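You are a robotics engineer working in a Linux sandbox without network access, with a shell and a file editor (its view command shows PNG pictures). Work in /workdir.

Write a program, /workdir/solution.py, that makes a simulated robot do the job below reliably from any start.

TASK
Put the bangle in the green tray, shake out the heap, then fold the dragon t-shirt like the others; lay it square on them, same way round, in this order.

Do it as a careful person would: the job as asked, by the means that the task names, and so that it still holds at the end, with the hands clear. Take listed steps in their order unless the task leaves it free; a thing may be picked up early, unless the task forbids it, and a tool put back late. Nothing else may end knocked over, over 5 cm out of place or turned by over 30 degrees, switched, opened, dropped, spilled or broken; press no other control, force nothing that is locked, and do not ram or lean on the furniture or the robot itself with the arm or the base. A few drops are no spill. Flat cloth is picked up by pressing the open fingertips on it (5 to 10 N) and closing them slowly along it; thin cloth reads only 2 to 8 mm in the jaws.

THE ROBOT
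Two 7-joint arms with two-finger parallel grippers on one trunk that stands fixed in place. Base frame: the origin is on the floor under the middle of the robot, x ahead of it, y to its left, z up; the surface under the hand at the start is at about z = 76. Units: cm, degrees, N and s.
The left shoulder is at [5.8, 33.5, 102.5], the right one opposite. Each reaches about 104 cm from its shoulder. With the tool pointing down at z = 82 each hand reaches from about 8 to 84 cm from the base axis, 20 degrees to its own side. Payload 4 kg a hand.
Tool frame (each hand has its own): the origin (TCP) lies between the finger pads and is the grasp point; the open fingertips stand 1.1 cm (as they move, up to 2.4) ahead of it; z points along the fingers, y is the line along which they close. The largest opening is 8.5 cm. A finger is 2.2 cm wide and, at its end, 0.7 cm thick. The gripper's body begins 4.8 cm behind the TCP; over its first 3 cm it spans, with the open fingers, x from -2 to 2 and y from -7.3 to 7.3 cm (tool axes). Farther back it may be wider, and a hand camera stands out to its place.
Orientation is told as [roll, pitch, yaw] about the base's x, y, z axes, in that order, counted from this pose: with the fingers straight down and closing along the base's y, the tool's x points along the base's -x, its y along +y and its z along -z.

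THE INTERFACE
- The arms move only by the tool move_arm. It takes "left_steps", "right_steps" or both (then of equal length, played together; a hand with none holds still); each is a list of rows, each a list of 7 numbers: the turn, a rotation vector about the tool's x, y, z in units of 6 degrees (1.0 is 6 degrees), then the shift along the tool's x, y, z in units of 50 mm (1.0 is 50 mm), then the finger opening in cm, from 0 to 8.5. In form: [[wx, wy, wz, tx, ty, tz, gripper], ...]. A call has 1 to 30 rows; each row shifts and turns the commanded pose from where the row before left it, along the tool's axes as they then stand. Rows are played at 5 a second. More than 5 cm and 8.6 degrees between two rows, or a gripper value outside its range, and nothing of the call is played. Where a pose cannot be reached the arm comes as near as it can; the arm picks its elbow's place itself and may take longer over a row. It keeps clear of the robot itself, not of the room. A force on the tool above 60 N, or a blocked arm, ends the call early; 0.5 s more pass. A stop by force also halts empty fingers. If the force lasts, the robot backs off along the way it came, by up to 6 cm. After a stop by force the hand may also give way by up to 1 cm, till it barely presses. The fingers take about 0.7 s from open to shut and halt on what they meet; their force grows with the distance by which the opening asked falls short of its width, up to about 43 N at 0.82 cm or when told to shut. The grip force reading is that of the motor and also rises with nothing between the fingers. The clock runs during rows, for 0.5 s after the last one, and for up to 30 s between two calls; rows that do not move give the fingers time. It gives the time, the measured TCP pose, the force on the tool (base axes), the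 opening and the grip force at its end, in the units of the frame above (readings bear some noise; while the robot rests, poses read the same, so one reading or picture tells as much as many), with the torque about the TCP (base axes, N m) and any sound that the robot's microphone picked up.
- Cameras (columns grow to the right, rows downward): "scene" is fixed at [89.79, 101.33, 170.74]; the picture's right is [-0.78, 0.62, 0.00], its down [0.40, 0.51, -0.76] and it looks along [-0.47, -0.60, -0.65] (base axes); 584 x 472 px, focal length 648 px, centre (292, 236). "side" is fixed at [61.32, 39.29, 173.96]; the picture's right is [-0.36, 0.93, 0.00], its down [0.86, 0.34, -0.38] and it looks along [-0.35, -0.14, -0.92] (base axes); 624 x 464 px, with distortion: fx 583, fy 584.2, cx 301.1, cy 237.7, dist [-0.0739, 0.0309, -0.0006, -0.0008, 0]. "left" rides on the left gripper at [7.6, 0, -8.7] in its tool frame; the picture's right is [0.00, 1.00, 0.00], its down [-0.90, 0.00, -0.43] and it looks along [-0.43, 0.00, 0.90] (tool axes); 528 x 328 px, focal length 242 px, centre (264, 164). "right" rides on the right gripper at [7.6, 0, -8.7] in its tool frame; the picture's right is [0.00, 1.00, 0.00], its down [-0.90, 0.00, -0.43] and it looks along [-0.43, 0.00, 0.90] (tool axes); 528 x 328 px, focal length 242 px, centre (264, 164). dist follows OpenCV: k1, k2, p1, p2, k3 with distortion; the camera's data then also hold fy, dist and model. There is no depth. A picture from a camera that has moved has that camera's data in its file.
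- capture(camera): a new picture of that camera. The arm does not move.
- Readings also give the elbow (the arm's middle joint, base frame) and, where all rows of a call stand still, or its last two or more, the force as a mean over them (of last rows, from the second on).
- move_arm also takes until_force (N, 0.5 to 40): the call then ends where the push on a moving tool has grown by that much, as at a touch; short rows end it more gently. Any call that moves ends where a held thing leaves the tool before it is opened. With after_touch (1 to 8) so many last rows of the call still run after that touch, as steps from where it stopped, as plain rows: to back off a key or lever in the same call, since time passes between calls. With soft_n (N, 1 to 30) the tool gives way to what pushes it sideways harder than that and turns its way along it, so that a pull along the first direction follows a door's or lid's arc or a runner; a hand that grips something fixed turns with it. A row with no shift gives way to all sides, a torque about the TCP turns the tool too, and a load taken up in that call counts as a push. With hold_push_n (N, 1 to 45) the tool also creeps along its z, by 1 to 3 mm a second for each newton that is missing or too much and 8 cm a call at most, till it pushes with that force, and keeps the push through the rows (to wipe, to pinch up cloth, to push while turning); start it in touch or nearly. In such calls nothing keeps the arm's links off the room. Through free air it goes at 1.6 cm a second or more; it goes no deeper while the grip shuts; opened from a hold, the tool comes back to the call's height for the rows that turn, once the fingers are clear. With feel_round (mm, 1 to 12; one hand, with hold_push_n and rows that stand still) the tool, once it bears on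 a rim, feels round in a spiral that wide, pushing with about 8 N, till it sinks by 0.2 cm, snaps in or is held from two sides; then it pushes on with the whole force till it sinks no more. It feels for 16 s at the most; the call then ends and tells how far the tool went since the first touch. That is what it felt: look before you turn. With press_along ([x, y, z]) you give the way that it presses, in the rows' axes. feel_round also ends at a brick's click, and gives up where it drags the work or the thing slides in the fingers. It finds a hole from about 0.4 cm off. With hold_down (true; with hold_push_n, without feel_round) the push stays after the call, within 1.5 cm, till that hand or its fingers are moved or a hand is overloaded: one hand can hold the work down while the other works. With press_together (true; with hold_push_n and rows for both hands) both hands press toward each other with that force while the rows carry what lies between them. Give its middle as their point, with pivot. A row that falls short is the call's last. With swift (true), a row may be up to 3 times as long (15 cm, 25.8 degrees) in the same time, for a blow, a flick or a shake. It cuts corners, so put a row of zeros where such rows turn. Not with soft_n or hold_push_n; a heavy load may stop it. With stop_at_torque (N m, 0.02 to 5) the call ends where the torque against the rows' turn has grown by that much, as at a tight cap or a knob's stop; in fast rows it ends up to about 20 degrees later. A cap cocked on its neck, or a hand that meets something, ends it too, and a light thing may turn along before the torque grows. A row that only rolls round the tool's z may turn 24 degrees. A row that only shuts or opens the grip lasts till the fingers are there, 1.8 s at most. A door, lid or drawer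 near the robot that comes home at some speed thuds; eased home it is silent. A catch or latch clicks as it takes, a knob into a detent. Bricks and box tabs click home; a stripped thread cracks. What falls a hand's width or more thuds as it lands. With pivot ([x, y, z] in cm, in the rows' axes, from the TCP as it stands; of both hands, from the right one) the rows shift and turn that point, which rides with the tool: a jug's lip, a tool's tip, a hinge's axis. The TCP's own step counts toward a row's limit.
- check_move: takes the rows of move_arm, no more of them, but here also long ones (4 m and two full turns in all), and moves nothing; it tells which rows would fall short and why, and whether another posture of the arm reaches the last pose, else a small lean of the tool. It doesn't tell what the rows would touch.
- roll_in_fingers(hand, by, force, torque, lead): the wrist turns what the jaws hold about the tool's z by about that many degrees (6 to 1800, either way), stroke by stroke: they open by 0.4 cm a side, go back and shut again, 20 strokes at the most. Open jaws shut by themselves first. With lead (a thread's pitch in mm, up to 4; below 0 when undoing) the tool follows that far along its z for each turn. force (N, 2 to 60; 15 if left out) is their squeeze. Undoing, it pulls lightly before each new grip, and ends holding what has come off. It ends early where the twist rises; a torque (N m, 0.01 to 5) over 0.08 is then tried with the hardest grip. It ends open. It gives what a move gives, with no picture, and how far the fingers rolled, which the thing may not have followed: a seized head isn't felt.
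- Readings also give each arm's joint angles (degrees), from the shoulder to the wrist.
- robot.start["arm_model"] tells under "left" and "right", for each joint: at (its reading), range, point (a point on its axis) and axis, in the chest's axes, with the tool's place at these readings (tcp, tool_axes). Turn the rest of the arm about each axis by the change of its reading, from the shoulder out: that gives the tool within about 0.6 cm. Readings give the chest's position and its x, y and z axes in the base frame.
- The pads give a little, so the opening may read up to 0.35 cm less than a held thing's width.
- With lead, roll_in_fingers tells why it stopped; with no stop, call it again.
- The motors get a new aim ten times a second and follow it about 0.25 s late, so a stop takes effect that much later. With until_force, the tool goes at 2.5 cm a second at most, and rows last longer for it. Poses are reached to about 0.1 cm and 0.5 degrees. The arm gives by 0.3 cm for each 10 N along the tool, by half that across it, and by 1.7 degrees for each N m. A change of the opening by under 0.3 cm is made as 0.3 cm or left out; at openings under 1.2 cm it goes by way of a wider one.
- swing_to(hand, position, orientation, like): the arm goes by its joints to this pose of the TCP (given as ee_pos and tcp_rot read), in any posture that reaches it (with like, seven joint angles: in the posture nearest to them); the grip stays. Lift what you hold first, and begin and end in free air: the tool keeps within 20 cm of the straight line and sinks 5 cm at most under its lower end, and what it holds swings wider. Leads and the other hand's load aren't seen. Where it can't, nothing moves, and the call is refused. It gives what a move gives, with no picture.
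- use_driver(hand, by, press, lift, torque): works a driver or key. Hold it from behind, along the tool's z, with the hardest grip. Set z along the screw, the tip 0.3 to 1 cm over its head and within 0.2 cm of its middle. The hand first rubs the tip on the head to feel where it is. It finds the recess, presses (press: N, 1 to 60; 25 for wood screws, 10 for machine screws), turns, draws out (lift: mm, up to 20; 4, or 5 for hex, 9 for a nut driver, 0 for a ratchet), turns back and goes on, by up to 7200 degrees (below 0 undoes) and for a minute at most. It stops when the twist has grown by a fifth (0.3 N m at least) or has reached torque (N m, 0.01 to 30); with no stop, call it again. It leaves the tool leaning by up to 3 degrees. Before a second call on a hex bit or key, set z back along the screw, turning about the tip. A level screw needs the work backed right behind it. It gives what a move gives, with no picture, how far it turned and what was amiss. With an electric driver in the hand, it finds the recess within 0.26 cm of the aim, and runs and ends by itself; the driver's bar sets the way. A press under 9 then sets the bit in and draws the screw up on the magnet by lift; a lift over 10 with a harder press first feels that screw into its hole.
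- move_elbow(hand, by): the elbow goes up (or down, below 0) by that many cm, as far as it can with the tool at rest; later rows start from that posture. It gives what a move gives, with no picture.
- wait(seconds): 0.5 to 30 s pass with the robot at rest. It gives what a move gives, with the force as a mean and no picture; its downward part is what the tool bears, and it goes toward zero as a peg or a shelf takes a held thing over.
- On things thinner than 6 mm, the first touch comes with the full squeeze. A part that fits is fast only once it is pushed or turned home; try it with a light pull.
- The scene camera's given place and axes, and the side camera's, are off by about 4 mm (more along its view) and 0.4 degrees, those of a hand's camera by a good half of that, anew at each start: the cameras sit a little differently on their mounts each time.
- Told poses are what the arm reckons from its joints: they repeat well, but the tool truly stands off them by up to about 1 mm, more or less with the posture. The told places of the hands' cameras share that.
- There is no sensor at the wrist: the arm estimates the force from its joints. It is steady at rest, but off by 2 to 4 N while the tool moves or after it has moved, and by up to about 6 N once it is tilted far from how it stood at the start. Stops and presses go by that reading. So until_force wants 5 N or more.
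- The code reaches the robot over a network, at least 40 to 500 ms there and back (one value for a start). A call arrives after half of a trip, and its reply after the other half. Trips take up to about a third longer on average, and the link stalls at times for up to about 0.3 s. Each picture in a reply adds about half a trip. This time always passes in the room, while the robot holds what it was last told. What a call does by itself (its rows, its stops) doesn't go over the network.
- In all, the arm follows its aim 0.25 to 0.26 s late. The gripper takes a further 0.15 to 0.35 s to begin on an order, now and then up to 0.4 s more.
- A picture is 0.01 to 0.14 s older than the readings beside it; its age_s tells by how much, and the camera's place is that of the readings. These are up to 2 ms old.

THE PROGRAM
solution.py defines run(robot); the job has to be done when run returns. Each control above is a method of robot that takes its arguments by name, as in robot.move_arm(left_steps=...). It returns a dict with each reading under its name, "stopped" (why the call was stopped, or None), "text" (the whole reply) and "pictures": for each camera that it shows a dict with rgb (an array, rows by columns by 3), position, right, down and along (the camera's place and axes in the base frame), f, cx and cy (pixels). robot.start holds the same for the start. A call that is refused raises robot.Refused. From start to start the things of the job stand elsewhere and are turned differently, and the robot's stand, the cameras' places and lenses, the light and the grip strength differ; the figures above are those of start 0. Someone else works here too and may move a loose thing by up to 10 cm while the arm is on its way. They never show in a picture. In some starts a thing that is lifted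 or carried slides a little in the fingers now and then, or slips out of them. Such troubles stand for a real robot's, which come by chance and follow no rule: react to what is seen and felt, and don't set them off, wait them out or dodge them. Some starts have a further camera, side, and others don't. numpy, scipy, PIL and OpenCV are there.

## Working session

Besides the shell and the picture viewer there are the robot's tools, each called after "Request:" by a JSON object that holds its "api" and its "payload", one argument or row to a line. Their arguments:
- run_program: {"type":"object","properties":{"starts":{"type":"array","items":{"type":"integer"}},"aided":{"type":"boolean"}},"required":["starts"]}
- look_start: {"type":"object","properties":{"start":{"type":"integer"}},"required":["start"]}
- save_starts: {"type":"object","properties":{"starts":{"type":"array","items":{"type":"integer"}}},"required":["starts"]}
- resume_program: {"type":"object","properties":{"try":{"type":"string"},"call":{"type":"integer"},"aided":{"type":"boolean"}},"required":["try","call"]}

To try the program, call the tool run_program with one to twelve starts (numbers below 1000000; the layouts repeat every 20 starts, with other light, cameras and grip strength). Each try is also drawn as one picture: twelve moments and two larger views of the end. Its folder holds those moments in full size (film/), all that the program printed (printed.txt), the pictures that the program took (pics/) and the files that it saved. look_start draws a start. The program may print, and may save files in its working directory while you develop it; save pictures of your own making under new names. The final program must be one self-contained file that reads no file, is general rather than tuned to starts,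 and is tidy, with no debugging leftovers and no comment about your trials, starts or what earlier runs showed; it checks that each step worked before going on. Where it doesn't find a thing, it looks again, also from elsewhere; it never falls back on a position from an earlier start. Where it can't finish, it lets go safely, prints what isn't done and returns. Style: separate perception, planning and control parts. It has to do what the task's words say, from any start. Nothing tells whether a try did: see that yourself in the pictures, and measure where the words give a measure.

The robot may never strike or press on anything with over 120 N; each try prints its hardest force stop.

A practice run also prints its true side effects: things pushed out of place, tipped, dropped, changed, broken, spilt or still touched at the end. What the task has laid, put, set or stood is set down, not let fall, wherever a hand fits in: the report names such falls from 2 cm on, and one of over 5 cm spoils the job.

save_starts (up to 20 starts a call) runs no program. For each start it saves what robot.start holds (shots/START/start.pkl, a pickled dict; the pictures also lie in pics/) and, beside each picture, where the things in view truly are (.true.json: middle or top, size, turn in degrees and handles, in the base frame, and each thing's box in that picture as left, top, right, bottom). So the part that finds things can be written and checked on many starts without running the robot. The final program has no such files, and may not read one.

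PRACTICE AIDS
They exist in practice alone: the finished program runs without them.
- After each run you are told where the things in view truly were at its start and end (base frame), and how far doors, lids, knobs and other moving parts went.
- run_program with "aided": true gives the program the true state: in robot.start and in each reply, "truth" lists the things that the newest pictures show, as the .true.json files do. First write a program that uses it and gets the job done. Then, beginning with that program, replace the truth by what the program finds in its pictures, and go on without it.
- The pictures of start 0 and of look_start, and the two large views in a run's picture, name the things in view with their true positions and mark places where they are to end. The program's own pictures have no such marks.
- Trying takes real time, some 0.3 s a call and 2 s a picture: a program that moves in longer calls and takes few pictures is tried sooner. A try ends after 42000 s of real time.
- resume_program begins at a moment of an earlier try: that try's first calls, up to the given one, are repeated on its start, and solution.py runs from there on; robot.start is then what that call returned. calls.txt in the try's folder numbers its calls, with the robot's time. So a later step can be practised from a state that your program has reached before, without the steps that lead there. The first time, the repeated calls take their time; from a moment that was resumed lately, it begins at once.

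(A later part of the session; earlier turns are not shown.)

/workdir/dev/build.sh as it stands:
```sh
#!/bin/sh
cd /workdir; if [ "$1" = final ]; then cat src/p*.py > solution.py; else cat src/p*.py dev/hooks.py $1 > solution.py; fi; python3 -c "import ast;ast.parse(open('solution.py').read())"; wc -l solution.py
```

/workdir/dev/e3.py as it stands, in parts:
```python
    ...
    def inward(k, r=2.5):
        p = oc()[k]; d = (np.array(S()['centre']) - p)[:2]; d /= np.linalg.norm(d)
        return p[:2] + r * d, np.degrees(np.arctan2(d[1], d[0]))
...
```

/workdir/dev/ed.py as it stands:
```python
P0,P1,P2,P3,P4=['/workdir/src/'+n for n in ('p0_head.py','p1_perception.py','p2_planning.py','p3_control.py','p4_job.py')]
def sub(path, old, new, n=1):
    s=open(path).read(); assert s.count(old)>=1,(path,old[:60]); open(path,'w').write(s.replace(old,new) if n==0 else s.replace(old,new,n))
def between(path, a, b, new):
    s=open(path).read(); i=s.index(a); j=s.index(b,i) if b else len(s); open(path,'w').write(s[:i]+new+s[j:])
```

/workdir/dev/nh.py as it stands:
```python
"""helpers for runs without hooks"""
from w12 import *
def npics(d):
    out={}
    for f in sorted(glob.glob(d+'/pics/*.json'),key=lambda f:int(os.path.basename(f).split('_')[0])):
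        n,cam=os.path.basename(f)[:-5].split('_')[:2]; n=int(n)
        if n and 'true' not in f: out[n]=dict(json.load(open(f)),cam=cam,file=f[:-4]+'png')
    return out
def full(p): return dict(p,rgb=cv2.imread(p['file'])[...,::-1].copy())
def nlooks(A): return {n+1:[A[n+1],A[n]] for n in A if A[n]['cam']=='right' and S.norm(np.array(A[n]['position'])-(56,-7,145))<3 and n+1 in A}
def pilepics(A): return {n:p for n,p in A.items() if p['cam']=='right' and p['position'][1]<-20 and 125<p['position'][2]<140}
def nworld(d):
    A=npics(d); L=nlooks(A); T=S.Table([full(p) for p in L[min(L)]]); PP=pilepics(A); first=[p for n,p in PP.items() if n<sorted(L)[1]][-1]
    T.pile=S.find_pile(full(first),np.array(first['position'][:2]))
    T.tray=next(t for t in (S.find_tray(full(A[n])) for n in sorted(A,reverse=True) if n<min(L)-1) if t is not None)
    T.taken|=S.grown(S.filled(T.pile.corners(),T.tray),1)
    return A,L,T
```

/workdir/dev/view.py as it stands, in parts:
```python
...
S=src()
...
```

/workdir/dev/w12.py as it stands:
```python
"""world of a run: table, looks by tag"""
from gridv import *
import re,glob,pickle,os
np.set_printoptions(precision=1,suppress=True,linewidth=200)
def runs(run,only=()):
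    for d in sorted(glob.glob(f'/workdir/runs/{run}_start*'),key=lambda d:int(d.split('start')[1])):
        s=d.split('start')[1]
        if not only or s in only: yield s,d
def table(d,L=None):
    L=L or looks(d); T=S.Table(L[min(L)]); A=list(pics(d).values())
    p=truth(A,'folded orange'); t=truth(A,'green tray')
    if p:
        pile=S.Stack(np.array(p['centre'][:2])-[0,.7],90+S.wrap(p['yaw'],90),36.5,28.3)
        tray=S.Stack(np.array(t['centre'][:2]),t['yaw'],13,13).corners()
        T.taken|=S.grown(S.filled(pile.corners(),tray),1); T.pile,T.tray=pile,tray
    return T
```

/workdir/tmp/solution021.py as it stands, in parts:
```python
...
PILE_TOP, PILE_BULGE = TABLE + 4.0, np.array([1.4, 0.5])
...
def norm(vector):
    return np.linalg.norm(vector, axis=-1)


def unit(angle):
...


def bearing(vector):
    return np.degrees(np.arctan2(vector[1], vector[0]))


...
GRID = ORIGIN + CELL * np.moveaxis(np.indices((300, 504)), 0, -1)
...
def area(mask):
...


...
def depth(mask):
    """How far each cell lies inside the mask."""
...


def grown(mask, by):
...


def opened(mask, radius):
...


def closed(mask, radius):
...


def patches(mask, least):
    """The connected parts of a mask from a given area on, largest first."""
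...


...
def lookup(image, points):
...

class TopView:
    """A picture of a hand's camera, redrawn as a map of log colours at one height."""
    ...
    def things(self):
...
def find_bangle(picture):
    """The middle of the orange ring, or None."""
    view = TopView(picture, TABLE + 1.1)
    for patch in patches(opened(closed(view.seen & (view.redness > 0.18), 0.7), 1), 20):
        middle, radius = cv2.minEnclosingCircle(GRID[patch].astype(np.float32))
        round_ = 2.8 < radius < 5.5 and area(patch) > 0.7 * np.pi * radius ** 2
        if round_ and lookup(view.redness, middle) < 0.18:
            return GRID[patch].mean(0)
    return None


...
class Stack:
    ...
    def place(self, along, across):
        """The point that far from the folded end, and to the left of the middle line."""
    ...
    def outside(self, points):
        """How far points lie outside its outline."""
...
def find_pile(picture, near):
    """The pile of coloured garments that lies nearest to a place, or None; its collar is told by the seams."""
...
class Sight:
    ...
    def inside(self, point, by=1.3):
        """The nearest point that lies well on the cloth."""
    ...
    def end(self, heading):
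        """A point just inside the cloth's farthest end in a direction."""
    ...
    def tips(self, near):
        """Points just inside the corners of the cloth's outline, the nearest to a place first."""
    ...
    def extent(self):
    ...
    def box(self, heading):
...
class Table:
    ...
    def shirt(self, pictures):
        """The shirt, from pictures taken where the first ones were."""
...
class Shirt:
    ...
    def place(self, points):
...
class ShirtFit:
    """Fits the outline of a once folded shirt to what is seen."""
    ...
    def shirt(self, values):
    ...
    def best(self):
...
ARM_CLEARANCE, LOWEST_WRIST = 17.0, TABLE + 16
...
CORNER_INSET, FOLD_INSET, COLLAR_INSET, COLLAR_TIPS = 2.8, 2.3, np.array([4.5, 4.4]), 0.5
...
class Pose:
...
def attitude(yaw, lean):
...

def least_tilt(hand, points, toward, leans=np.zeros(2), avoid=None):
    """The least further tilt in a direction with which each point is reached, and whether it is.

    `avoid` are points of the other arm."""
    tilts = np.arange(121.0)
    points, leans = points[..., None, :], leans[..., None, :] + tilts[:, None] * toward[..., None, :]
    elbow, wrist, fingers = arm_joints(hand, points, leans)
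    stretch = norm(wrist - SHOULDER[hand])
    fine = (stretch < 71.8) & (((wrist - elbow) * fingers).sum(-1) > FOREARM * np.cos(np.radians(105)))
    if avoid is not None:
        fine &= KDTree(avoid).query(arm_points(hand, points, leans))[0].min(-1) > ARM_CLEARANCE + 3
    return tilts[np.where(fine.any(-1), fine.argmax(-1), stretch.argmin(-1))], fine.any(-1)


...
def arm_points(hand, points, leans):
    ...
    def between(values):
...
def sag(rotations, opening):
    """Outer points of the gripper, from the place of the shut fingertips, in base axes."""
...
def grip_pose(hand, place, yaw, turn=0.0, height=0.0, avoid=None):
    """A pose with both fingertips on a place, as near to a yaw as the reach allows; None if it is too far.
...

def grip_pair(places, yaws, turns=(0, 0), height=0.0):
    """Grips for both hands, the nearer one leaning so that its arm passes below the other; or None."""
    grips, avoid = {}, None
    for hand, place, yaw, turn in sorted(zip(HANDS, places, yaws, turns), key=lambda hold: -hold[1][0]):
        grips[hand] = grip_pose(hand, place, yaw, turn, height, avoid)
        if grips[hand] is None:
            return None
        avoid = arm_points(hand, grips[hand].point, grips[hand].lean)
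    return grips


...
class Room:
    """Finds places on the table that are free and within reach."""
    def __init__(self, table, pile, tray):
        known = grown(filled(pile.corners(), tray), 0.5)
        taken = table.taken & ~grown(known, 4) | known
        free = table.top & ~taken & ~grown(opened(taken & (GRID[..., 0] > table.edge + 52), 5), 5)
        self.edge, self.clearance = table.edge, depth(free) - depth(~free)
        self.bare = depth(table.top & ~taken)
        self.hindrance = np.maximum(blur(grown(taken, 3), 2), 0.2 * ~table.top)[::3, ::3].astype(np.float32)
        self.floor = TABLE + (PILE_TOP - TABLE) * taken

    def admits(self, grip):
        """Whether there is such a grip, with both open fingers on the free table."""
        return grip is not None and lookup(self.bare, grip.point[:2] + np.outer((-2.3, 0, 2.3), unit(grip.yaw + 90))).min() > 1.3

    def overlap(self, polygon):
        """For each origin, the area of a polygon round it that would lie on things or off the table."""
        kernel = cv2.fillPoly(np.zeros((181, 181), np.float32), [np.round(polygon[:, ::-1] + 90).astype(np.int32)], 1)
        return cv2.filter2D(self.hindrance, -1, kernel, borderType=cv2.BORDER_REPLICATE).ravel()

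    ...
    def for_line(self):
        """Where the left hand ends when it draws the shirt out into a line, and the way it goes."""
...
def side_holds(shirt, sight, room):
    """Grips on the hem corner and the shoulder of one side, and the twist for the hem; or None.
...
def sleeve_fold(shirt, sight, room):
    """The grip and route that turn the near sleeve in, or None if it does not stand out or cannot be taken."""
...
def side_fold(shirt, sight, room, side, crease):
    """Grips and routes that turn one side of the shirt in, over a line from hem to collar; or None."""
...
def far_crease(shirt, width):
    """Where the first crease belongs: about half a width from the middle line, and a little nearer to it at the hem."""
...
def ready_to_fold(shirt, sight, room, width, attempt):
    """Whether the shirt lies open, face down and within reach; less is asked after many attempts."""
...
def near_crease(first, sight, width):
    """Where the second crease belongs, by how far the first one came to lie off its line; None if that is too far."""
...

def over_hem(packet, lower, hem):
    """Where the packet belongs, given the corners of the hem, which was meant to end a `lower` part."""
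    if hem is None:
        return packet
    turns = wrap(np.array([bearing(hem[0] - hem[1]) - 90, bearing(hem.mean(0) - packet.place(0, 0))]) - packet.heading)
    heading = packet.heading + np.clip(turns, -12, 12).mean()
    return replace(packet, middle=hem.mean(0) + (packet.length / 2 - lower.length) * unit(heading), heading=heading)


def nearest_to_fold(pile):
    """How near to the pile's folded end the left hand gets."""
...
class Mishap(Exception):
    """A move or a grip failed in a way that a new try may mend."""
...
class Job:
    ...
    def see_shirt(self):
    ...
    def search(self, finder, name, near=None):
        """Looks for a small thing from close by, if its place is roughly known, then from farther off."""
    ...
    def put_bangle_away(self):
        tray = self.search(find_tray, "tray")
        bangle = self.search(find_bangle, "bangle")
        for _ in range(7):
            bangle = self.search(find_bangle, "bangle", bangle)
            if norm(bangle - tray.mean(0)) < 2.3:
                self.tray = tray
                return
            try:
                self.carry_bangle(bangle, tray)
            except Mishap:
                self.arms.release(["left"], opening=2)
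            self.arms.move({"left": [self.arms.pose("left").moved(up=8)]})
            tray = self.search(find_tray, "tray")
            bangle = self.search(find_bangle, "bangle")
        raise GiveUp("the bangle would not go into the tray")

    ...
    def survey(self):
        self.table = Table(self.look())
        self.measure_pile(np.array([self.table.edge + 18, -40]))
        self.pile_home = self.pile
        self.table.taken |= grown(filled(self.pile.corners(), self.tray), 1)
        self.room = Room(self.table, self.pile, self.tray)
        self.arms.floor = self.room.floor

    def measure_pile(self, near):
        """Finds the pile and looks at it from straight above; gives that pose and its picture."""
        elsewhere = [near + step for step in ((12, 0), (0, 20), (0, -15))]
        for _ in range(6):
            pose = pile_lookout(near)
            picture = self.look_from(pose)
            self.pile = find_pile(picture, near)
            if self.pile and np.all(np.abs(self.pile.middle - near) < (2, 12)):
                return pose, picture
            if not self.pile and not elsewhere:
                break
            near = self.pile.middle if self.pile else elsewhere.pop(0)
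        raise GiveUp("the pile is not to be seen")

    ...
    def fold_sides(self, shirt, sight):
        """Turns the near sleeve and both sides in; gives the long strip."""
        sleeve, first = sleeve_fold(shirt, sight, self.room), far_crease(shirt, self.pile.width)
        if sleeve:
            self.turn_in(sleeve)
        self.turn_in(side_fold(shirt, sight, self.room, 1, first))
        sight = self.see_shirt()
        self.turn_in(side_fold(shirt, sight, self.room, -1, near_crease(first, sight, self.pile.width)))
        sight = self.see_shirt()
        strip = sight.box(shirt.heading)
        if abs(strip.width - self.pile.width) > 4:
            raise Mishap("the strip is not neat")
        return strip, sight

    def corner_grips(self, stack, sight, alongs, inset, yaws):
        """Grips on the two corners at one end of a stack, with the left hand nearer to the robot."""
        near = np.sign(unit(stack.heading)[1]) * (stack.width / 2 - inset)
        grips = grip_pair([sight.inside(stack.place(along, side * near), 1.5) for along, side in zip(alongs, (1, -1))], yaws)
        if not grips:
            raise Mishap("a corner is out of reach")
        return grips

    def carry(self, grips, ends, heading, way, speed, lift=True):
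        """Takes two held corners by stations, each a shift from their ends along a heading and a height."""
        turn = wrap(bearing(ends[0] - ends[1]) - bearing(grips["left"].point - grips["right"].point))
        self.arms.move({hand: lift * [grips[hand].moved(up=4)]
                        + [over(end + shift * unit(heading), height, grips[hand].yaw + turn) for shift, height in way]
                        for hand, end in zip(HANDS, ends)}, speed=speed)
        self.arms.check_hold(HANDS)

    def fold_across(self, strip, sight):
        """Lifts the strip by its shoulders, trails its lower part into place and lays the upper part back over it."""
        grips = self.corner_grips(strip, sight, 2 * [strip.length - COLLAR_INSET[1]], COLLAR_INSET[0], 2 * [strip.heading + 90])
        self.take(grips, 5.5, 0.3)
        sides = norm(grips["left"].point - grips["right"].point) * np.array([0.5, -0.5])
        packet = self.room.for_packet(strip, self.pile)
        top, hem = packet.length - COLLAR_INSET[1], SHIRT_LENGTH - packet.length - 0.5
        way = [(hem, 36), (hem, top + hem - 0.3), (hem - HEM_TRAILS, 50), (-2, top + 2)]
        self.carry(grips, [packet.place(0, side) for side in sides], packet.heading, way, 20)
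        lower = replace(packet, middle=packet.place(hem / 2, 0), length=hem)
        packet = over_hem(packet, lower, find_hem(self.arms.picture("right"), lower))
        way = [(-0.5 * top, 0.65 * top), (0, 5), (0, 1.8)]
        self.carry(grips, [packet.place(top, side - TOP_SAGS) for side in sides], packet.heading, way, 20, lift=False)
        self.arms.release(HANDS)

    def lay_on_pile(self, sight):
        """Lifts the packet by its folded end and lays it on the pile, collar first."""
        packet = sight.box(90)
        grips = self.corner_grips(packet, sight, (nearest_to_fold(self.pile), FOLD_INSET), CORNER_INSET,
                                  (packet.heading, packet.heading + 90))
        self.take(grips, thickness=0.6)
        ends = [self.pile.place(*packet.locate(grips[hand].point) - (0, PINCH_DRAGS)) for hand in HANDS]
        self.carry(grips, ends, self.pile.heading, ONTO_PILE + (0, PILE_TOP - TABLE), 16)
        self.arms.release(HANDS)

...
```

View /workdir/tmp/m.png

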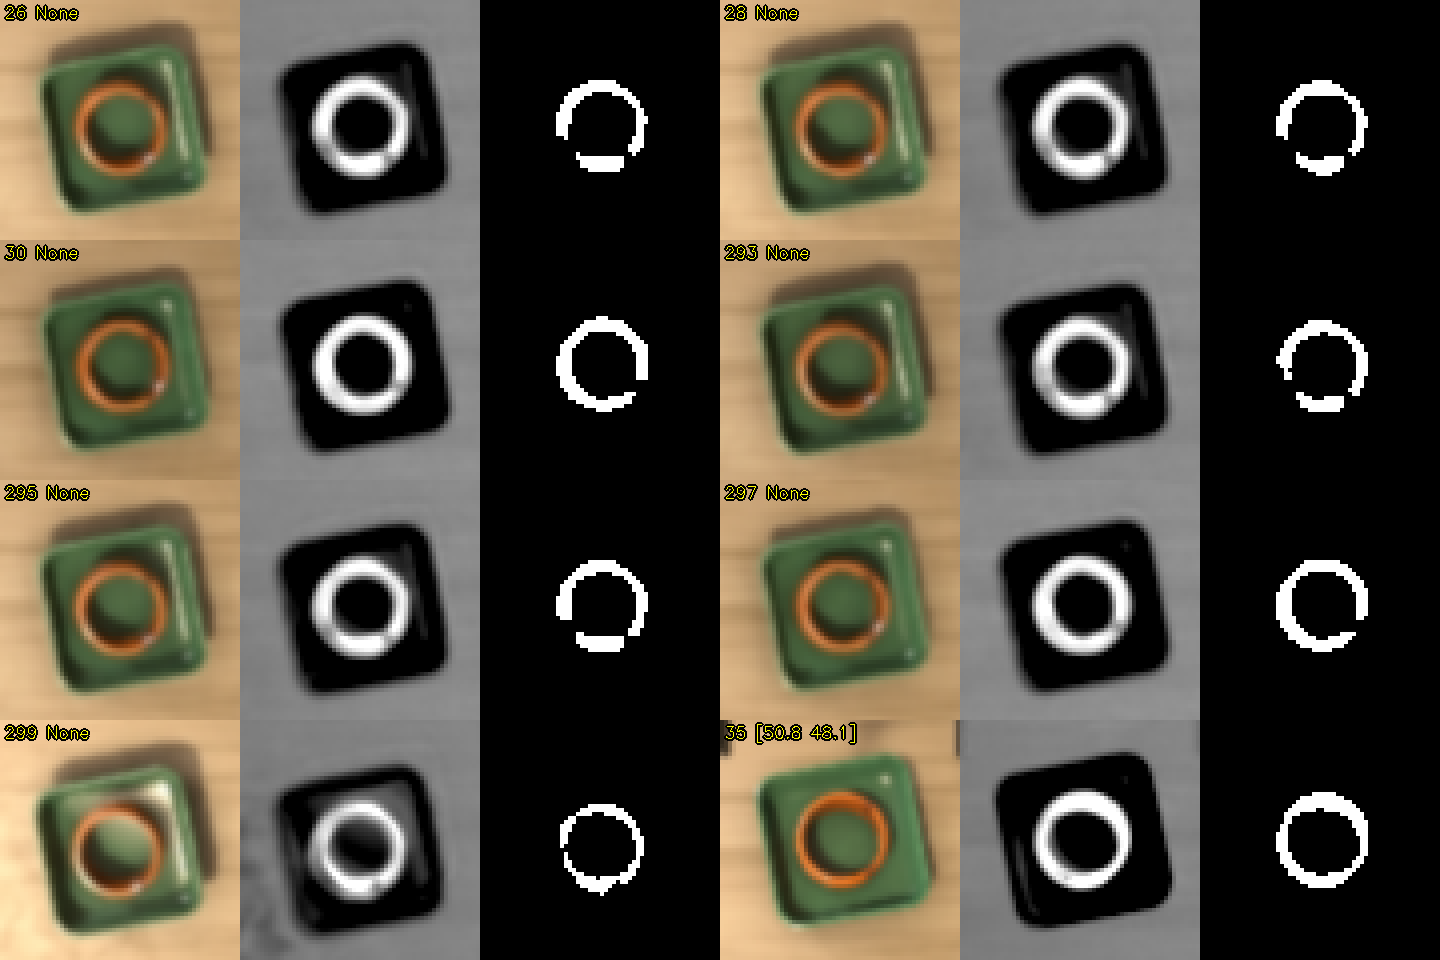

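```bash
cd /workdir/dev; cat > ed30.py <<'EOF'
from ed import *
sub(P1,'''    for patch in patches(opened(closed(view.seen & (view.redness > 0.18), 0.7), 1), 20):
''','''    discs = grown(ndimage.binary_fill_holes(grown(view.seen & (view.redness > 0.18), 1)), -1)
    for patch in patches(opened(discs, 1), 20):
''')
sub(P2,'''def least_tilt(hand, points, toward, leans=np.zeros(2), avoid=None):
    """The least further tilt in a direction with which each point is reached, and whether it is.

    `avoid` are points of the other arm."""''','''def least_tilt(hand, points, toward, leans=np.zeros(2), avoid=None):
    """The least further tilt in a direction with which each point is reached, and whether it is.

    `avoid` are points of the other arm and the distance to keep from them."""''')
sub(P2,'''        fine &= KDTree(avoid).query(arm_points(hand, points, leans))[0].min(-1) > ARM_CLEARANCE + 3
''','''        other, distance = avoid
        fine &= KDTree(other).query(arm_points(hand, points, leans))[0].min(-1) > distance
''')
sub(P2,'''def grip_pair(places, yaws, turns=(0, 0), height=0.0):''','''def grip_pair(places, yaws, turns=(0, 0), spare=3.0):''')
sub(P2,'''grip_pose(hand, place, yaw, turn, height, avoid)
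        if grips''','''grip_pose(hand, place, yaw, turn, avoid=avoid)
        if grips''')
sub(P2,'''        avoid = arm_points(hand, grips[hand].point, grips[hand].lean)
''','''        avoid = arm_points(hand, grips[hand].point, grips[hand].lean), ARM_CLEARANCE + spare
''')
EOF
grep -n "grip_pair(" ../src/*.py; python3 ed30.py; sh build.sh final; cat view.py | head -20
cat > e27.py <<'EOF'
from nh import *
W={}
for a in sys.argv[1:]:
    r,s,k=a.split(':'); k=int(k); s,d=next(runs(r,[s]))
    if d not in W: W[d]=nworld(d)
    A,L,T=W[d]; PP=pilepics(A); b=full(PP[[n for n in PP if n<k][-1]]); pile=S.find_pile(b,np.array(b['position'][:2]))
    g=T.shirt([full(p) for p in L[k]]); strip=g.box(-90)
    print(a,'pile moved',pile.middle-T.pile.middle,'hd %.0f'%strip.heading)
    near=np.sign(S.unit(strip.heading)[1])*(strip.width/2-S.COLLAR_INSET[0])
    for spare in (3,1.5,0.5):
      for turn in (0,20,40):
        grips=S.grip_pair([g.inside(strip.place(strip.length-4.4,side*near),1.5) for side in (1,-1)],[strip.heading+90-turn,strip.heading+90],spare=spare)
        if not grips: print('   spare',spare,'turn',turn,None); continue
        p=grips['left']; pts=p.point+S.sag(S.attitude(p.yaw,p.lean),5.5)
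        print('   spare',spare,'turn',turn,'yaw %.0f lean %.0f'%(p.yaw,S.norm(p.lean)),'tips %.1f'%pile.outside(pts[:4]).min(),'knuckles %.1f z %.1f'%(pile.outside(pts[4:8]).min(),pts[4:8,2].min()),'body %.1f z %.1f'%(pile.outside(pts[8:12]).min(),pts[8:12,2].min()))
EOF
python3 e27.py 021:132:201 021:132:326 021:132:601 020:114:423 020:113:211
```

```text
../src/p2_planning.py:164:def grip_pair(places, yaws, turns=(0, 0), height=0.0):
../src/p2_planning.py:329:        grips = grip_pair(places, (heading, heading), (turn + twist, turn))
../src/p4_job.py:197:        grips = grip_pair(ends, (heading, heading))
../src/p4_job.py:309:        grips = grip_pair([sight.inside(stack.place(along, side * near), 1.5) for along, side in zip(alongs, (1, -1))], yaws)
1597 solution.py
import sys,json,cv2,numpy as np,time
sys.path.insert(0,'/workdir/dev'); from mont import mont; from ortho import load
def src(*parts):
    import types,glob
    m=types.ModuleType('S'); sys.modules['S']=m
    exec(compile(''.join(open(f).read() for f in sorted(glob.glob('/workdir/src/p*.py'))),'S','exec'),m.__dict__); return m
S=src()
def rgbmap(pics,z=76.3):
    V=[S.TopView(p,z) for p in pics]; W=[v.seen/(400+S.norm(S.GRID-v.camera[:2])**2)**4 for v in V]
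    return np.ascontiguousarray((sum(w[...,None]*(np.exp(v.colour)-8) for v,w in zip(V,W))/(sum(W)[...,None]+1e-30)).clip(0,255).astype(np.uint8)[...,::-1])
def outline(im,m,c): cv2.drawContours(im,cv2.findContours(m.astype(np.uint8),cv2.RETR_LIST,cv2.CHAIN_APPROX_NONE)[0],-1,c,1)
def poly(im,P,c): cv2.polylines(im,[S.cells(P)],True,c,1)
def dot(im,p,c,r=2): cv2.circle(im,tuple(map(int,S.cells(p))),r,c,-1)
def up(im): return np.ascontiguousarray(im[::-1,::-1])
021:132:201 pile moved [0. 0.] hd -85
   spare 3 turn 0 yaw -5 lean 60 tips 2.0 knuckles -0.9 z 77.9 body 1.9 z 79.0
   spare 3 turn 20 yaw -15 lean 63 tips 2.1 knuckles 0.3 z 77.5 body 3.9 z 78.3
   spare 3 turn 40 None
   spare 1.5 turn 0 yaw -10 lean 49 tips 2.0 knuckles -0.6 z 79.2 body 2.4 z 81.7
   spare 1.5 turn 20 yaw -15 lean 49 tips 2.1 knuckles -0.1 z 79.2 body 3.1 z 81.7
   spare 1.5 turn 40 yaw -35 lean 56 tips 2.5 knuckles 2.7 z 78.4 body 7.1 z 80.0
   spare 0.5 turn 0 yaw -5 lean 50 tips 2.0 knuckles -1.0 z 79.1 body 1.7 z 81.5
   spare 0.5 turn 20 yaw -15 lean 45 tips 2.0 knuckles -0.2 z 79.7 body 2.9 z 82.6
   spare 0.5 turn 40 yaw -35 lean 48 tips 2.4 knuckles 2.2 z 79.3 body 6.0 z 81.9Traceback (most recent call last):
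  File "/workdir/dev/e27.py", line 8, in <module>
    print(a,'pile moved',pile.middle-T.pile.middle,'hd %.0f'%strip.heading)
                         ^^^^^^^^^^^
AttributeError: 'NoneType' object has no attribute 'middle'
```

```bash
cd /workdir/dev; cat > ed31.py <<'EOF'
from ed import *
sub(P2,'''        self.bare = depth(table.top & ~taken)
''','''        self.bare, self.apart = depth(table.top & ~taken), depth(~taken)
''')
sub(P2,'''    def admits(self, grip):
        """Whether there is such a grip, with both open fingers on the free table."""
        return grip is not None and lookup(self.bare, grip.point[:2] + np.outer((-2.3, 0, 2.3), unit(grip.yaw + 90))).min() > 1.3
''','''    def margin(self, grip):
        """How far the low parts of the open hand keep from all things."""
        hand = grip.point + sag(attitude(grip.yaw, grip.lean), 5.5)
        return lookup(self.apart, hand[hand[:, 2] < PILE_TOP + 1]).min()

    def admits(self, grip):
        """Whether there is such a grip, with both open fingers on the free table and the hand clear of all things."""
        return grip is not None and self.margin(grip) > 0.2 \\
            and lookup(self.bare, grip.point[:2] + np.outer((-2.3, 0, 2.3), unit(grip.yaw + 90))).min() > 1.3
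''')
sub(P2,'''def over_hem(packet, lower, hem):''','''def corner_grips(stack, sight, alongs, inset, yaws, spare=3.0):
    """Grips on the two corners at one end of a stack, with the left hand nearer to the robot; or None."""
    near = np.sign(unit(stack.heading)[1]) * (stack.width / 2 - inset)
    return grip_pair([sight.inside(stack.place(along, side * near), 1.5) for along, side in zip(alongs, (1, -1))], yaws, spare=spare)


def collar_grips(strip, sight, room):
    """Grips on the strip's shoulders and how far from its end they lie; or None.

    To keep off the pile, the left hand turns away from it; where that is not enough, both hands move inward."""
    for inset, (turn, spare) in product(COLLAR_INSET[1] + np.array([0, 1.2, 2.4]), ((0, 3), (25, 1.5), (40, 1))):
        yaws = strip.heading + 90 - turn, strip.heading + 90
        grips = corner_grips(strip, sight, 2 * [strip.length - inset], COLLAR_INSET[0], yaws, spare)
        if grips and min(map(room.margin, grips.values())) > 1.5:
            return grips, inset
    return None


def over_hem(packet, lower, hem):''')
between(P4,'    def corner_grips(self','    def carry(self','')
sub(P4,'''        grips = self.corner_grips(strip, sight, 2 * [strip.length - COLLAR_INSET[1]], COLLAR_INSET[0], 2 * [strip.heading + 90])
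        self.take''','''        plan = collar_grips(strip, sight, self.room)
        if not plan:
            raise Mishap("the shoulders cannot be taken as they lie")
        grips, inset = plan
        self.take''')
sub(P4,'packet.length - COLLAR_INSET[1], SHIRT','packet.length - inset, SHIRT')
sub(P4,'''        grips = self.corner_grips(packet, sight, (nearest_to_fold(self.pile), FOLD_INSET), CORNER_INSET,
                                  (packet.heading, packet.heading + 90))
''','''        grips = corner_grips(packet, sight, (nearest_to_fold(self.pile), FOLD_INSET), CORNER_INSET,
                             (packet.heading, packet.heading + 90))
        if not grips:
            raise Mishap("a corner is out of reach")
''')
sub(P4,'''        self.room = Room(self.table, self.pile, self.tray)
        self.arms.floor = self.room.floor

    def measure_pile''','''
    def measure_pile''')
sub(P4,'''< (2, 12)):
                return pose, picture''','''< (2, 12)):
                self.room = Room(self.table, self.pile, self.tray)
                self.arms.floor = self.room.floor
                return pose, picture''')
sub(P4,'''near_crease(first, sight, self.pile.width)))
        sight = self.see_shirt()''','''near_crease(first, sight, self.pile.width)))
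        self.measure_pile(self.pile.middle)
        sight = self.see_shirt()''')
sub(P4,'''            tray = self.search(find_tray, "tray")
            bangle = self.search(find_bangle, "bangle")
''','''            tray = self.search(find_tray, "tray")
            bangle = self.search(find_bangle, "bangle", tray.mean(0))
''')
sub(P4,'''        tray = self.search(find_tray, "tray")
        bangle = self.search(find_bangle, "bangle")
        for _ in range(7):''','''        tray = self.search(find_tray, "tray")
        bangle = self.search(find_bangle, "bangle", None if self.tray is None else tray.mean(0))
        for _ in range(7):''')
EOF
python3 ed31.py; sh build.sh final; diff ../tmp/solution021.py ../solution.py
cat > e29.py <<'EOF'
"""collar grips of all cross folds"""
from nh import *
for r in sys.argv[1:]:
  for s,d in runs(r):
    A,L,T=nworld(d); PP=pilepics(A); keys=sorted(L); room=S.Room(T,T.pile,T.tray)
    hems=[n for n,p in A.items() if p['cam']=='right' and n+1 not in L and n not in PP and n>keys[0]]
    for h in hems:
        k=[k for k in keys if k<h][-1]; g=T.shirt([full(p) for p in L[k]]); strip=g.box(-90)
        old=S.corner_grips(strip,g,2*[strip.length-4.4],4.5,2*[strip.heading+90]); new=S.collar_grips(strip,g,room)
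        f=lambda G:'yaw %.0f lean %.0f margins %.1f %.1f'%(G['left'].yaw-strip.heading-90,S.norm(G['left'].lean),room.margin(G['left']),room.margin(G['right']))
        same=new and old and new[1]==4.4 and new[0]['left'].yaw==old['left'].yaw and np.allclose(new[0]['left'].lean,old['left'].lean)
        print(r,s,k,old and f(old),'' if same else ('-> '+(f(new[0])+' inset %.1f'%new[1] if new else 'NONE')),flush=True)
EOF
(OMP_NUM_THREADS=1 python3 e29.py 020 > ../tmp/a.txt 2>&1 &  OMP_NUM_THREADS=1 python3 e29.py 021 > ../tmp/b.txt 2>&1; wait); cat ../tmp/a.txt ../tmp/b.txt
```

```text
1619 solution.py
146c146,147
<     for patch in patches(opened(closed(view.seen & (view.redness > 0.18), 0.7), 1), 20):
---
>     discs = grown(ndimage.binary_fill_holes(grown(view.seen & (view.redness > 0.18), 1)), -1)
>     for patch in patches(opened(discs, 1), 20):
621c622
<     `avoid` are points of the other arm."""
---
>     `avoid` are points of the other arm and the distance to keep from them."""
628c629,630
<         fine &= KDTree(avoid).query(arm_points(hand, points, leans))[0].min(-1) > ARM_CLEARANCE + 3
---
>         other, distance = avoid
>         fine &= KDTree(other).query(arm_points(hand, points, leans))[0].min(-1) > distance
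707c709
< def grip_pair(places, yaws, turns=(0, 0), height=0.0):
---
> def grip_pair(places, yaws, turns=(0, 0), spare=3.0):
711c713
<         grips[hand] = grip_pose(hand, place, yaw, turn, height, avoid)
---
>         grips[hand] = grip_pose(hand, place, yaw, turn, avoid=avoid)
714c716
<         avoid = arm_points(hand, grips[hand].point, grips[hand].lean)
---
>         avoid = arm_points(hand, grips[hand].point, grips[hand].lean), ARM_CLEARANCE + spare
762c764
<         self.bare = depth(table.top & ~taken)
---
>         self.bare, self.apart = depth(table.top & ~taken), depth(~taken)
765a768,772
>     def margin(self, grip):
>         """How far the low parts of the open hand keep from all things."""
>         hand = grip.point + sag(attitude(grip.yaw, grip.lean), 5.5)
>         return lookup(self.apart, hand[hand[:, 2] < PILE_TOP + 1]).min()
> 
767,768c774,776
<         """Whether there is such a grip, with both open fingers on the free table."""
<         return grip is not None and lookup(self.bare, grip.point[:2] + np.outer((-2.3, 0, 2.3), unit(grip.yaw + 90))).min() > 1.3
---
>         """Whether there is such a grip, with both open fingers on the free table and the hand clear of all things."""
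>         return grip is not None and self.margin(grip) > 0.2 \
>             and lookup(self.bare, grip.point[:2] + np.outer((-2.3, 0, 2.3), unit(grip.yaw + 90))).min() > 1.3
942a951,968
> def corner_grips(stack, sight, alongs, inset, yaws, spare=3.0):
>     """Grips on the two corners at one end of a stack, with the left hand nearer to the robot; or None."""
>     near = np.sign(unit(stack.heading)[1]) * (stack.width / 2 - inset)
>     return grip_pair([sight.inside(stack.place(along, side * near), 1.5) for along, side in zip(alongs, (1, -1))], yaws, spare=spare)
> 
> 
> def collar_grips(strip, sight, room):
>     """Grips on the strip's shoulders and how far from its end they lie; or None.
> 
>     To keep off the pile, the left hand turns away from it; where that is not enough, both hands move inward."""
>     for inset, (turn, spare) in product(COLLAR_INSET[1] + np.array([0, 1.2, 2.4]), ((0, 3), (25, 1.5), (40, 1))):
>         yaws = strip.heading + 90 - turn, strip.heading + 90
>         grips = corner_grips(strip, sight, 2 * [strip.length - inset], COLLAR_INSET[0], yaws, spare)
>         if grips and min(map(room.margin, grips.values())) > 1.5:
>             return grips, inset
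>     return None
> 
> 
1229c1255
<         bangle = self.search(find_bangle, "bangle")
---
>         bangle = self.search(find_bangle, "bangle", None if self.tray is None else tray.mean(0))
1241c1267
<             bangle = self.search(find_bangle, "bangle")
---
>             bangle = self.search(find_bangle, "bangle", tray.mean(0))
1285,1286d1310
<         self.room = Room(self.table, self.pile, self.tray)
<         self.arms.floor = self.room.floor
1295a1320,1321
>                 self.room = Room(self.table, self.pile, self.tray)
>                 self.arms.floor = self.room.floor
1470a1497
>         self.measure_pile(self.pile.middle)
1477,1484d1503
<     def corner_grips(self, stack, sight, alongs, inset, yaws):
<         """Grips on the two corners at one end of a stack, with the left hand nearer to the robot."""
<         near = np.sign(unit(stack.heading)[1]) * (stack.width / 2 - inset)
<         grips = grip_pair([sight.inside(stack.place(along, side * near), 1.5) for along, side in zip(alongs, (1, -1))], yaws)
<         if not grips:
<             raise Mishap("a corner is out of reach")
<         return grips
< 
1495c1514,1517
<         grips = self.corner_grips(strip, sight, 2 * [strip.length - COLLAR_INSET[1]], COLLAR_INSET[0], 2 * [strip.heading + 90])
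---
>         plan = collar_grips(strip, sight, self.room)
>         if not plan:
>             raise Mishap("the shoulders cannot be taken as they lie")
>         grips, inset = plan
1499c1521
<         top, hem = packet.length - COLLAR_INSET[1], SHIRT_LENGTH - packet.length - 0.5
---
>         top, hem = packet.length - inset, SHIRT_LENGTH - packet.length - 0.5
1511,1512c1533,1536
<         grips = self.corner_grips(packet, sight, (nearest_to_fold(self.pile), FOLD_INSET), CORNER_INSET,
<                                   (packet.heading, packet.heading + 90))
---
>         grips = corner_grips(packet, sight, (nearest_to_fold(self.pile), FOLD_INSET), CORNER_INSET,
>                              (packet.heading, packet.heading + 90))
>         if not grips:
>             raise Mishap("a corner is out of reach")
020 100 124 yaw 0 lean 23 margins 15.9 10.9 
020 103 123 yaw 0 lean 21 margins 19.4 12.5 
020 104 125 yaw 0 lean 21 margins 14.2 8.9 
020 106 285 yaw 0 lean 22 margins 14.2 10.5 
020 106 381 yaw -5 lean 27 margins 9.9 7.8 
020 109 127 yaw 0 lean 23 margins 11.8 7.3 
020 110 150 yaw -5 lean 32 margins 13.9 8.9 
020 111 309 yaw 0 lean 11 margins 18.9 11.2 
020 111 402 yaw 0 lean 12 margins 19.6 12.1 
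020 113 124 yaw -15 lean 45 margins 2.1 5.3 
020 113 211 yaw -20 lean 49 margins 0.9 3.9 -> yaw -40 lean 37 margins 2.5 3.9 inset 4.4
020 114 187 yaw -25 lean 45 margins 2.8 5.0 
020 114 305 yaw -10 lean 44 margins 5.5 6.3 
020 114 544 yaw -25 lean 48 margins 1.5 3.5 
020 114 658 yaw -25 lean 46 margins 2.3 4.2 
020 114 767 yaw -20 lean 48 margins 5.2 7.8 
020 115 122 yaw 0 lean 16 margins 11.9 5.8 
020 118 119 yaw -35 lean 46 margins 3.3 4.6 
020 118 237 yaw -40 lean 47 margins 3.3 5.2 
020 118 388 yaw -45 lean 47 margins 1.1 4.0 -> yaw -45 lean 46 margins 2.4 5.0 inset 5.6
020 119 170 yaw 0 lean 31 margins 16.2 11.5 
020 119 294 yaw 0 lean 39 margins 15.9 11.9 
021 121 272 yaw 0 lean 24 margins 17.9 10.7 
021 122 230 yaw 0 lean 21 margins 15.6 9.7 
021 125 139 yaw 0 lean 34 margins 8.3 10.3 
021 126 292 yaw 0 lean 28 margins 11.9 9.8 
021 127 224 yaw 0 lean 33 margins 10.9 8.3 
021 127 418 yaw 0 lean 32 margins 12.6 8.4 
021 128 162 yaw -5 lean 51 margins 0.9 6.1 -> yaw -25 lean 42 margins 3.2 6.1 inset 4.4
021 132 56 None -> NONE
021 132 209 yaw -10 lean 61 margins 0.0 3.8 -> yaw -40 lean 52 margins 2.1 3.8 inset 4.4
021 132 811 yaw -10 lean 53 margins 0.0 2.9 -> yaw -25 lean 43 margins 2.0 2.9 inset 4.4
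021 132 811 yaw -10 lean 53 margins 0.0 2.9 -> yaw -25 lean 43 margins 2.0 2.9 inset 4.4
021 134 143 yaw -25 lean 49 margins 1.1 3.0 -> yaw -40 lean 39 margins 1.6 3.0 inset 4.4
021 134 289 yaw -20 lean 42 margins 3.5 4.5 
021 136 164 yaw -5 lean 30 margins 14.6 10.0 
021 136 531 yaw 0 lean 24 margins 17.9 12.2 
021 137 169 yaw -25 lean 57 margins 2.1 4.4 
021 137 262 yaw -35 lean 48 margins 1.0 2.5 -> yaw -30 lean 49 margins 2.2 3.9 inset 5.6
021 138 164 yaw -45 lean 51 margins 0.7 5.0 -> yaw -45 lean 50 margins 1.7 6.0 inset 5.6
021 138 400 yaw -35 lean 47 margins 3.5 5.4 
021 139 156 yaw 0 lean 35 margins 11.9 9.1 
```

```bash
cd /workdir/dev; python3 - <<'EOF'
from ed import *
sub(P2,'min(map(room.margin, grips.values())) > 1.5','min(map(room.margin, grips.values())) > 1')
EOF
sh build.sh final
cat > e30.py <<'EOF'
"""where the stricter admits changes a decision"""
from nh import *
from collections import Counter
class Old(S.Room):
    def margin(self,grip): return 9
key=lambda p:None if not p else [np.round(g.point,1).tolist()+[round(g.yaw)] for g in (p[0] if isinstance(p,tuple) else p).values()]
C=Counter()
for s,d in runs(sys.argv[1],sys.argv[2:]):
    A,L,T=nworld(d); R=Old(T,T.pile,T.tray),S.Room(T,T.pile,T.tray); keys=sorted(L); w=T.pile.width; hd=R[0].for_line().heading
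    for i,k in enumerate(keys[1:],1):
        try: g=T.shirt([full(p) for p in L[k]])
        except S.GiveUp: continue
        tests={}
        if S.area(g.cloth)>1500:
            f=S.ShirtFit(g).best()
            if f.misfit<.16:
                if S.ready_to_fold(f,g,R[0],w,8):
                    first=S.far_crease(f,w)
                    tests['far']=lambda r:S.side_fold(f,g,r,1,first); tests['sleeve']=lambda r:S.sleeve_fold(f,g,r)
                    if i+1<len(keys):
                        g1=T.shirt([full(p) for p in L[keys[i+1]]]); tests['near']=lambda r:S.side_fold(f,g1,r,-1,S.near_crease(first,g1,w))
                else: tests['holds']=lambda r:S.side_holds(f,g,r)
        elif g.extent()>60:
            def tail(r):
                t=g.end(hd+180)
                for place in [t]+g.tips(t):
                    p=S.grip_pose('left',place,S.bearing(S.GRID[g.cloth&(S.norm(S.GRID-place)<10)].mean(0)-place))
                    if r.admits(p): return {'l':p}
            def ends(r):
                G=S.grip_pair((g.end(hd),g.end(hd+180)),(hd,hd)); return G if G and all(map(r.admits,G.values())) else None
            tests.update(tail=tail,ends=ends)
        for name,t in tests.items():
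            a,b=key(t(R[0])),key(t(R[1])); C[name]+=1
            if a!=b: C[name+' changed']+=1; print(s,k,name,a,'->',b,flush=True)
print(C)
EOF
(OMP_NUM_THREADS=1 timeout 560 python3 e30.py 020 > ../tmp/a.txt 2>&1 &  OMP_NUM_THREADS=1 timeout 560 python3 e30.py 021 > ../tmp/b.txt 2>&1; wait); cat ../tmp/a.txt ../tmp/b.txt
```

```text
1619 solution.py
114 619 holds [[87.3, -13.3, 76.0, 57], [85.7, 37.7, 76.0, 52]] -> [[87.3, -13.3, 76.0, 52], [86.0, 36.3, 76.0, 52]]
Counter({'holds': 110, 'tail': 63, 'ends': 63, 'far': 19, 'sleeve': 19, 'near': 19, 'holds changed': 1})
127 336 holds [[98.3, 37.7, 76.0, 30], [90.3, -6.3, 76.0, 50]] -> None
132 183 far [[88.0, 55.0, 76.0, 50], [95.3, 0.0, 76.0, 40]] -> [[88.0, 55.0, 76.0, 50], [95.3, -0.3, 76.0, 40]]
132 309 far [[86.3, 54.7, 76.0, 56], [95.3, -0.3, 76.0, 41]] -> [[86.3, 54.7, 76.0, 56], [94.0, -0.7, 76.0, 46]]
132 442 holds [[93.0, -1.7, 76.0, 45], [88.3, 52.7, 76.0, 55]] -> [[46.7, 50.3, 76.0, 84], [41.0, 0.3, 76.0, 84]]
132 468 holds [[95.7, -1.0, 76.0, 40], [86.7, 52.3, 76.0, 55]] -> [[46.3, 47.7, 76.0, 87], [44.0, -2.7, 76.0, 87]]
132 549 holds [[96.0, -0.7, 76.0, 38], [88.3, 53.0, 76.0, 53]] -> [[47.0, 49.3, 76.0, 87], [44.3, -1.0, 76.0, 87]]
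132 561 holds [[95.3, -1.7, 76.0, 42], [88.7, 52.3, 76.0, 52]] -> [[46.7, 49.0, 76.0, 87], [43.7, -1.3, 76.0, 87]]
132 584 far [[87.0, 54.3, 76.0, 57], [95.7, -0.3, 76.0, 42]] -> [[87.0, 54.3, 76.0, 57], [95.7, -0.7, 76.0, 37]]
132 665 holds [[95.0, -2.7, 76.0, 40], [85.3, 51.3, 76.0, 60]] -> [[49.0, 48.3, 76.0, 85], [45.0, -2.0, 76.0, 85]]
132 770 holds [[95.3, 0.3, 76.0, 41], [86.0, 50.0, 76.0, 56]] -> None
132 795 far [[88.7, 53.0, 76.0, 49], [95.7, -0.7, 76.0, 39]] -> None
134 125 far [[91.3, 43.3, 76.0, 41], [94.3, -11.7, 76.0, 41]] -> None
134 271 far [[90.3, 43.0, 76.0, 43], [95.0, -11.0, 76.0, 43]] -> None
Counter({'holds': 142, 'tail': 80, 'ends': 80, 'far': 20, 'sleeve': 20, 'near': 20, 'holds changed': 7, 'far changed': 6})
```

```bash
cd /workdir/dev; python3 - <<'EOF'
from ed import *
sub(P2,'''        self.bare, self.apart = depth(table.top & ~taken), depth(~taken)
''','''        self.pile, self.bare = pile, depth(table.top & ~taken)
''')
between(P2,'    def margin(self','    def overlap(','''    def admits(self, grip, margin=0.7):
        """Whether there is such a grip, with both open fingers on the free table and the hand's low parts off the pile."""
        if grip is None:
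            return False
        hand = grip.point + sag(attitude(grip.yaw, grip.lean), 5.5)
        return self.pile.outside(hand[hand[:, 2] < PILE_TOP + 1]).min() > margin \\
            and lookup(self.bare, grip.point[:2] + np.outer((-2.3, 0, 2.3), unit(grip.yaw + 90))).min() > 1.3

''')
sub(P2,'if grips and min(map(room.margin, grips.values())) > 1:','if grips and all(room.admits(grip, 1.4) for grip in grips.values()):')
EOF
sh build.sh final
sed -i 's/    def margin(self,grip): return 9/    def admits(self,grip,margin=0): return S.Room.admits(self,grip,-99)/' e30.py
sed -i "s/f=lambda G:.*/mg=lambda p:(lambda h:T.pile.outside(h[h[:,2]<81]).min())(p.point+S.sag(S.attitude(p.yaw,p.lean),5.5)); f=lambda G:'yaw %.0f lean %.0f margins %.1f %.1f'%(G['left'].yaw-strip.heading-90,S.norm(G['left'].lean),mg(G['left']),mg(G['right']))/" e29.py
(OMP_NUM_THREADS=1 timeout 560 python3 e30.py 020 113 114 118 106 > ../tmp/a.txt 2>&1; OMP_NUM_THREADS=1 python3 e29.py 020 021 >> ../tmp/a.txt 2>&1 ) &  OMP_NUM_THREADS=1 timeout 560 python3 e30.py 021 > ../tmp/b.txt 2>&1; wait; cat ../tmp/a.txt ../tmp/b.txt
```

```text
1617 solution.py
Counter({'holds': 70, 'tail': 39, 'ends': 39, 'far': 11, 'sleeve': 11, 'near': 11})
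020 100 124 yaw 0 lean 23 margins 16.2 12.7 
020 103 123 yaw 0 lean 21 margins 19.8 11.0 
020 104 125 yaw 0 lean 21 margins 14.5 7.5 
020 106 285 yaw 0 lean 22 margins 14.7 12.3 
020 106 381 yaw -5 lean 27 margins 10.4 12.4 
020 109 127 yaw 0 lean 23 margins 12.1 6.5 
020 110 150 yaw -5 lean 32 margins 14.1 16.1 
020 111 309 yaw 0 lean 11 margins 19.2 10.5 
020 111 402 yaw 0 lean 12 margins 19.8 11.5 
020 113 124 yaw -15 lean 45 margins 2.5 5.6 
020 113 211 yaw -20 lean 49 margins 1.2 9.5 -> yaw -25 lean 43 margins 1.9 9.5 inset 4.4
020 114 187 yaw -25 lean 45 margins 3.2 7.5 
020 114 305 yaw -10 lean 44 margins 5.9 5.0 
020 114 544 yaw -25 lean 48 margins 1.9 8.2 
020 114 658 yaw -25 lean 46 margins 2.7 6.5 
020 114 767 yaw -20 lean 48 margins 5.5 8.4 
020 115 122 yaw 0 lean 16 margins 12.4 5.4 
020 118 119 yaw -35 lean 46 margins 3.5 7.3 
020 118 237 yaw -40 lean 47 margins 3.5 9.5 
020 118 388 yaw -45 lean 47 margins 1.3 8.9 -> yaw -45 lean 46 margins 2.6 8.9 inset 5.6
020 119 170 yaw 0 lean 31 margins 16.4 14.5 
020 119 294 yaw 0 lean 39 margins 16.0 16.0 
021 121 272 yaw 0 lean 24 margins 18.3 13.9 
021 122 230 yaw 0 lean 21 margins 16.0 7.9 
021 125 139 yaw 0 lean 34 margins 8.6 11.5 
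021 126 292 yaw 0 lean 28 margins 12.4 12.9 
021 127 224 yaw 0 lean 33 margins 11.3 7.2 
021 127 418 yaw 0 lean 32 margins 13.0 7.2 
021 128 162 yaw -5 lean 51 margins 1.2 6.3 -> yaw -25 lean 42 margins 3.7 6.3 inset 4.4
021 132 56 None -> NONE
021 132 209 yaw -10 lean 61 margins -0.7 9.9 -> yaw -25 lean 51 margins 1.4 9.9 inset 4.4
021 132 811 yaw -10 lean 53 margins 0.3 9.6 -> yaw -25 lean 43 margins 2.3 9.6 inset 4.4
021 132 811 yaw -10 lean 53 margins 0.3 9.6 -> yaw -25 lean 43 margins 2.3 9.6 inset 4.4
021 134 143 yaw -25 lean 49 margins 1.4 10.2 
021 134 289 yaw -20 lean 42 margins 3.9 6.4 
021 136 164 yaw -5 lean 30 margins 15.1 15.8 
021 136 531 yaw 0 lean 24 margins 18.4 13.5 
021 137 169 yaw -25 lean 57 margins 2.3 11.3 
021 137 262 yaw -35 lean 48 margins 1.3 9.0 -> yaw -40 lean 41 margins 1.4 9.0 inset 4.4
021 138 164 yaw -45 lean 51 margins 1.2 10.9 -> yaw -45 lean 50 margins 2.2 10.9 inset 5.6
021 138 400 yaw -35 lean 47 margins 3.8 9.0 
021 139 156 yaw 0 lean 35 margins 12.1 16.7 
Counter({'holds': 142, 'tail': 80, 'ends': 80, 'far': 20, 'sleeve': 20, 'near': 20})
```

```bash
cd /workdir/dev; cat > e31.py <<'EOF'
from nh import *
from collections import Counter
def old(picture):
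    view = S.TopView(picture, S.TABLE + 1.1)
    for patch in S.patches(S.opened(S.closed(view.seen & (view.redness > 0.18), 0.7), 1), 20):
        middle, radius = cv2.minEnclosingCircle(S.GRID[patch].astype(np.float32))
        round_ = 2.8 < radius < 5.5 and S.area(patch) > 0.7 * np.pi * radius ** 2
        if round_ and S.lookup(view.redness, middle) < 0.18: return S.GRID[patch].mean(0)
C=Counter()
for r in sys.argv[1:]:
  for s,d in runs(r):
    A=npics(d); L=nlooks(A)
    if not L: continue
    for k,p in A.items():
        if p['cam']!='left' or k in L: continue
        p=full(p); a,b=old(p),S.find_bangle(p); case=(a is not None,b is not None); C[case]+=1
        if case==(True,True):
            if S.norm(a-b)>.15: print(r,s,k,'differ',a,b,np.round(p['position']))
        elif case!=(False,False): print(r,s,k,case,a,b,np.round(p['position']))
print(C)
EOF
(OMP_NUM_THREADS=1 python3 e31.py 020 021 > ../tmp/a.txt 2>&1 &  OMP_NUM_THREADS=1 python3 e31.py 016 017 018 019 > ../tmp/b.txt 2>&1; wait); cat ../tmp/a.txt ../tmp/b.txt | cut -c1-150
```

```text
020 104 8 (False, True) None [51.7 33.9] [ 32.  42. 140.]
020 113 6 (False, True) None [52.5 38.1] [ 32.  42. 140.]
020 113 8 (False, True) None [52.5 38.1] [ 32.  42. 140.]
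020 113 29 (False, True) None [54.9 58.5] [ 32.  42. 140.]
020 113 31 (False, True) None [54.8 58.5] [ 32.  42. 140.]
020 113 244 (False, True) None [54.9 58.5] [ 32.  42. 140.]
020 118 26 (False, True) None [49.9 43.7] [ 32.  42. 140.]
020 118 28 (False, True) None [49.9 43.7] [ 32.  42. 140.]
020 118 419 (False, True) None [50.  43.6] [ 32.  42. 140.]
020 118 421 (False, True) None [49.9 43.6] [ 32.  42. 140.]
021 122 28 (False, True) None [52.1 45. ] [ 32.  42. 140.]
021 122 30 (False, True) None [52.1 45. ] [ 32.  42. 140.]
021 122 260 (False, True) None [52.1 45. ] [ 32.  42. 140.]
021 122 262 (False, True) None [52.2 44.9] [ 32.  42. 140.]
021 127 26 (False, True) None [55.4 50.2] [ 32.  42. 140.]
021 127 448 (False, True) None [55.5 50.3] [ 32.  42. 140.]
021 127 450 (False, True) None [55.4 50.3] [ 32.  42. 140.]
021 128 6 (False, True) None [58.8 44.8] [ 32.  42. 140.]
021 128 8 (False, True) None [58.7 44.8] [ 32.  42. 140.]
021 132 6 (False, True) None [55.7 41. ] [ 32.  42. 140.]
021 132 8 (False, True) None [55.8 41. ] [ 32.  42. 140.]
021 137 26 (False, True) None [51.2 48. ] [ 32.  42. 140.]
021 137 28 (False, True) None [51.4 48.1] [ 32.  42. 140.]
021 137 30 (False, True) None [51.2 48. ] [ 50.  30. 140.]
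021 137 293 (False, True) None [51.3 48.2] [ 32.  42. 140.]
021 137 295 (False, True) None [51.3 48.1] [ 32.  42. 140.]
021 137 297 (False, True) None [51.2 48. ] [ 50.  30. 140.]
021 137 299 (False, True) None [51.4 48. ] [ 26.  60. 140.]
Counter({(True, True): 244, (False, False): 55, (False, True): 28})
Counter()
```

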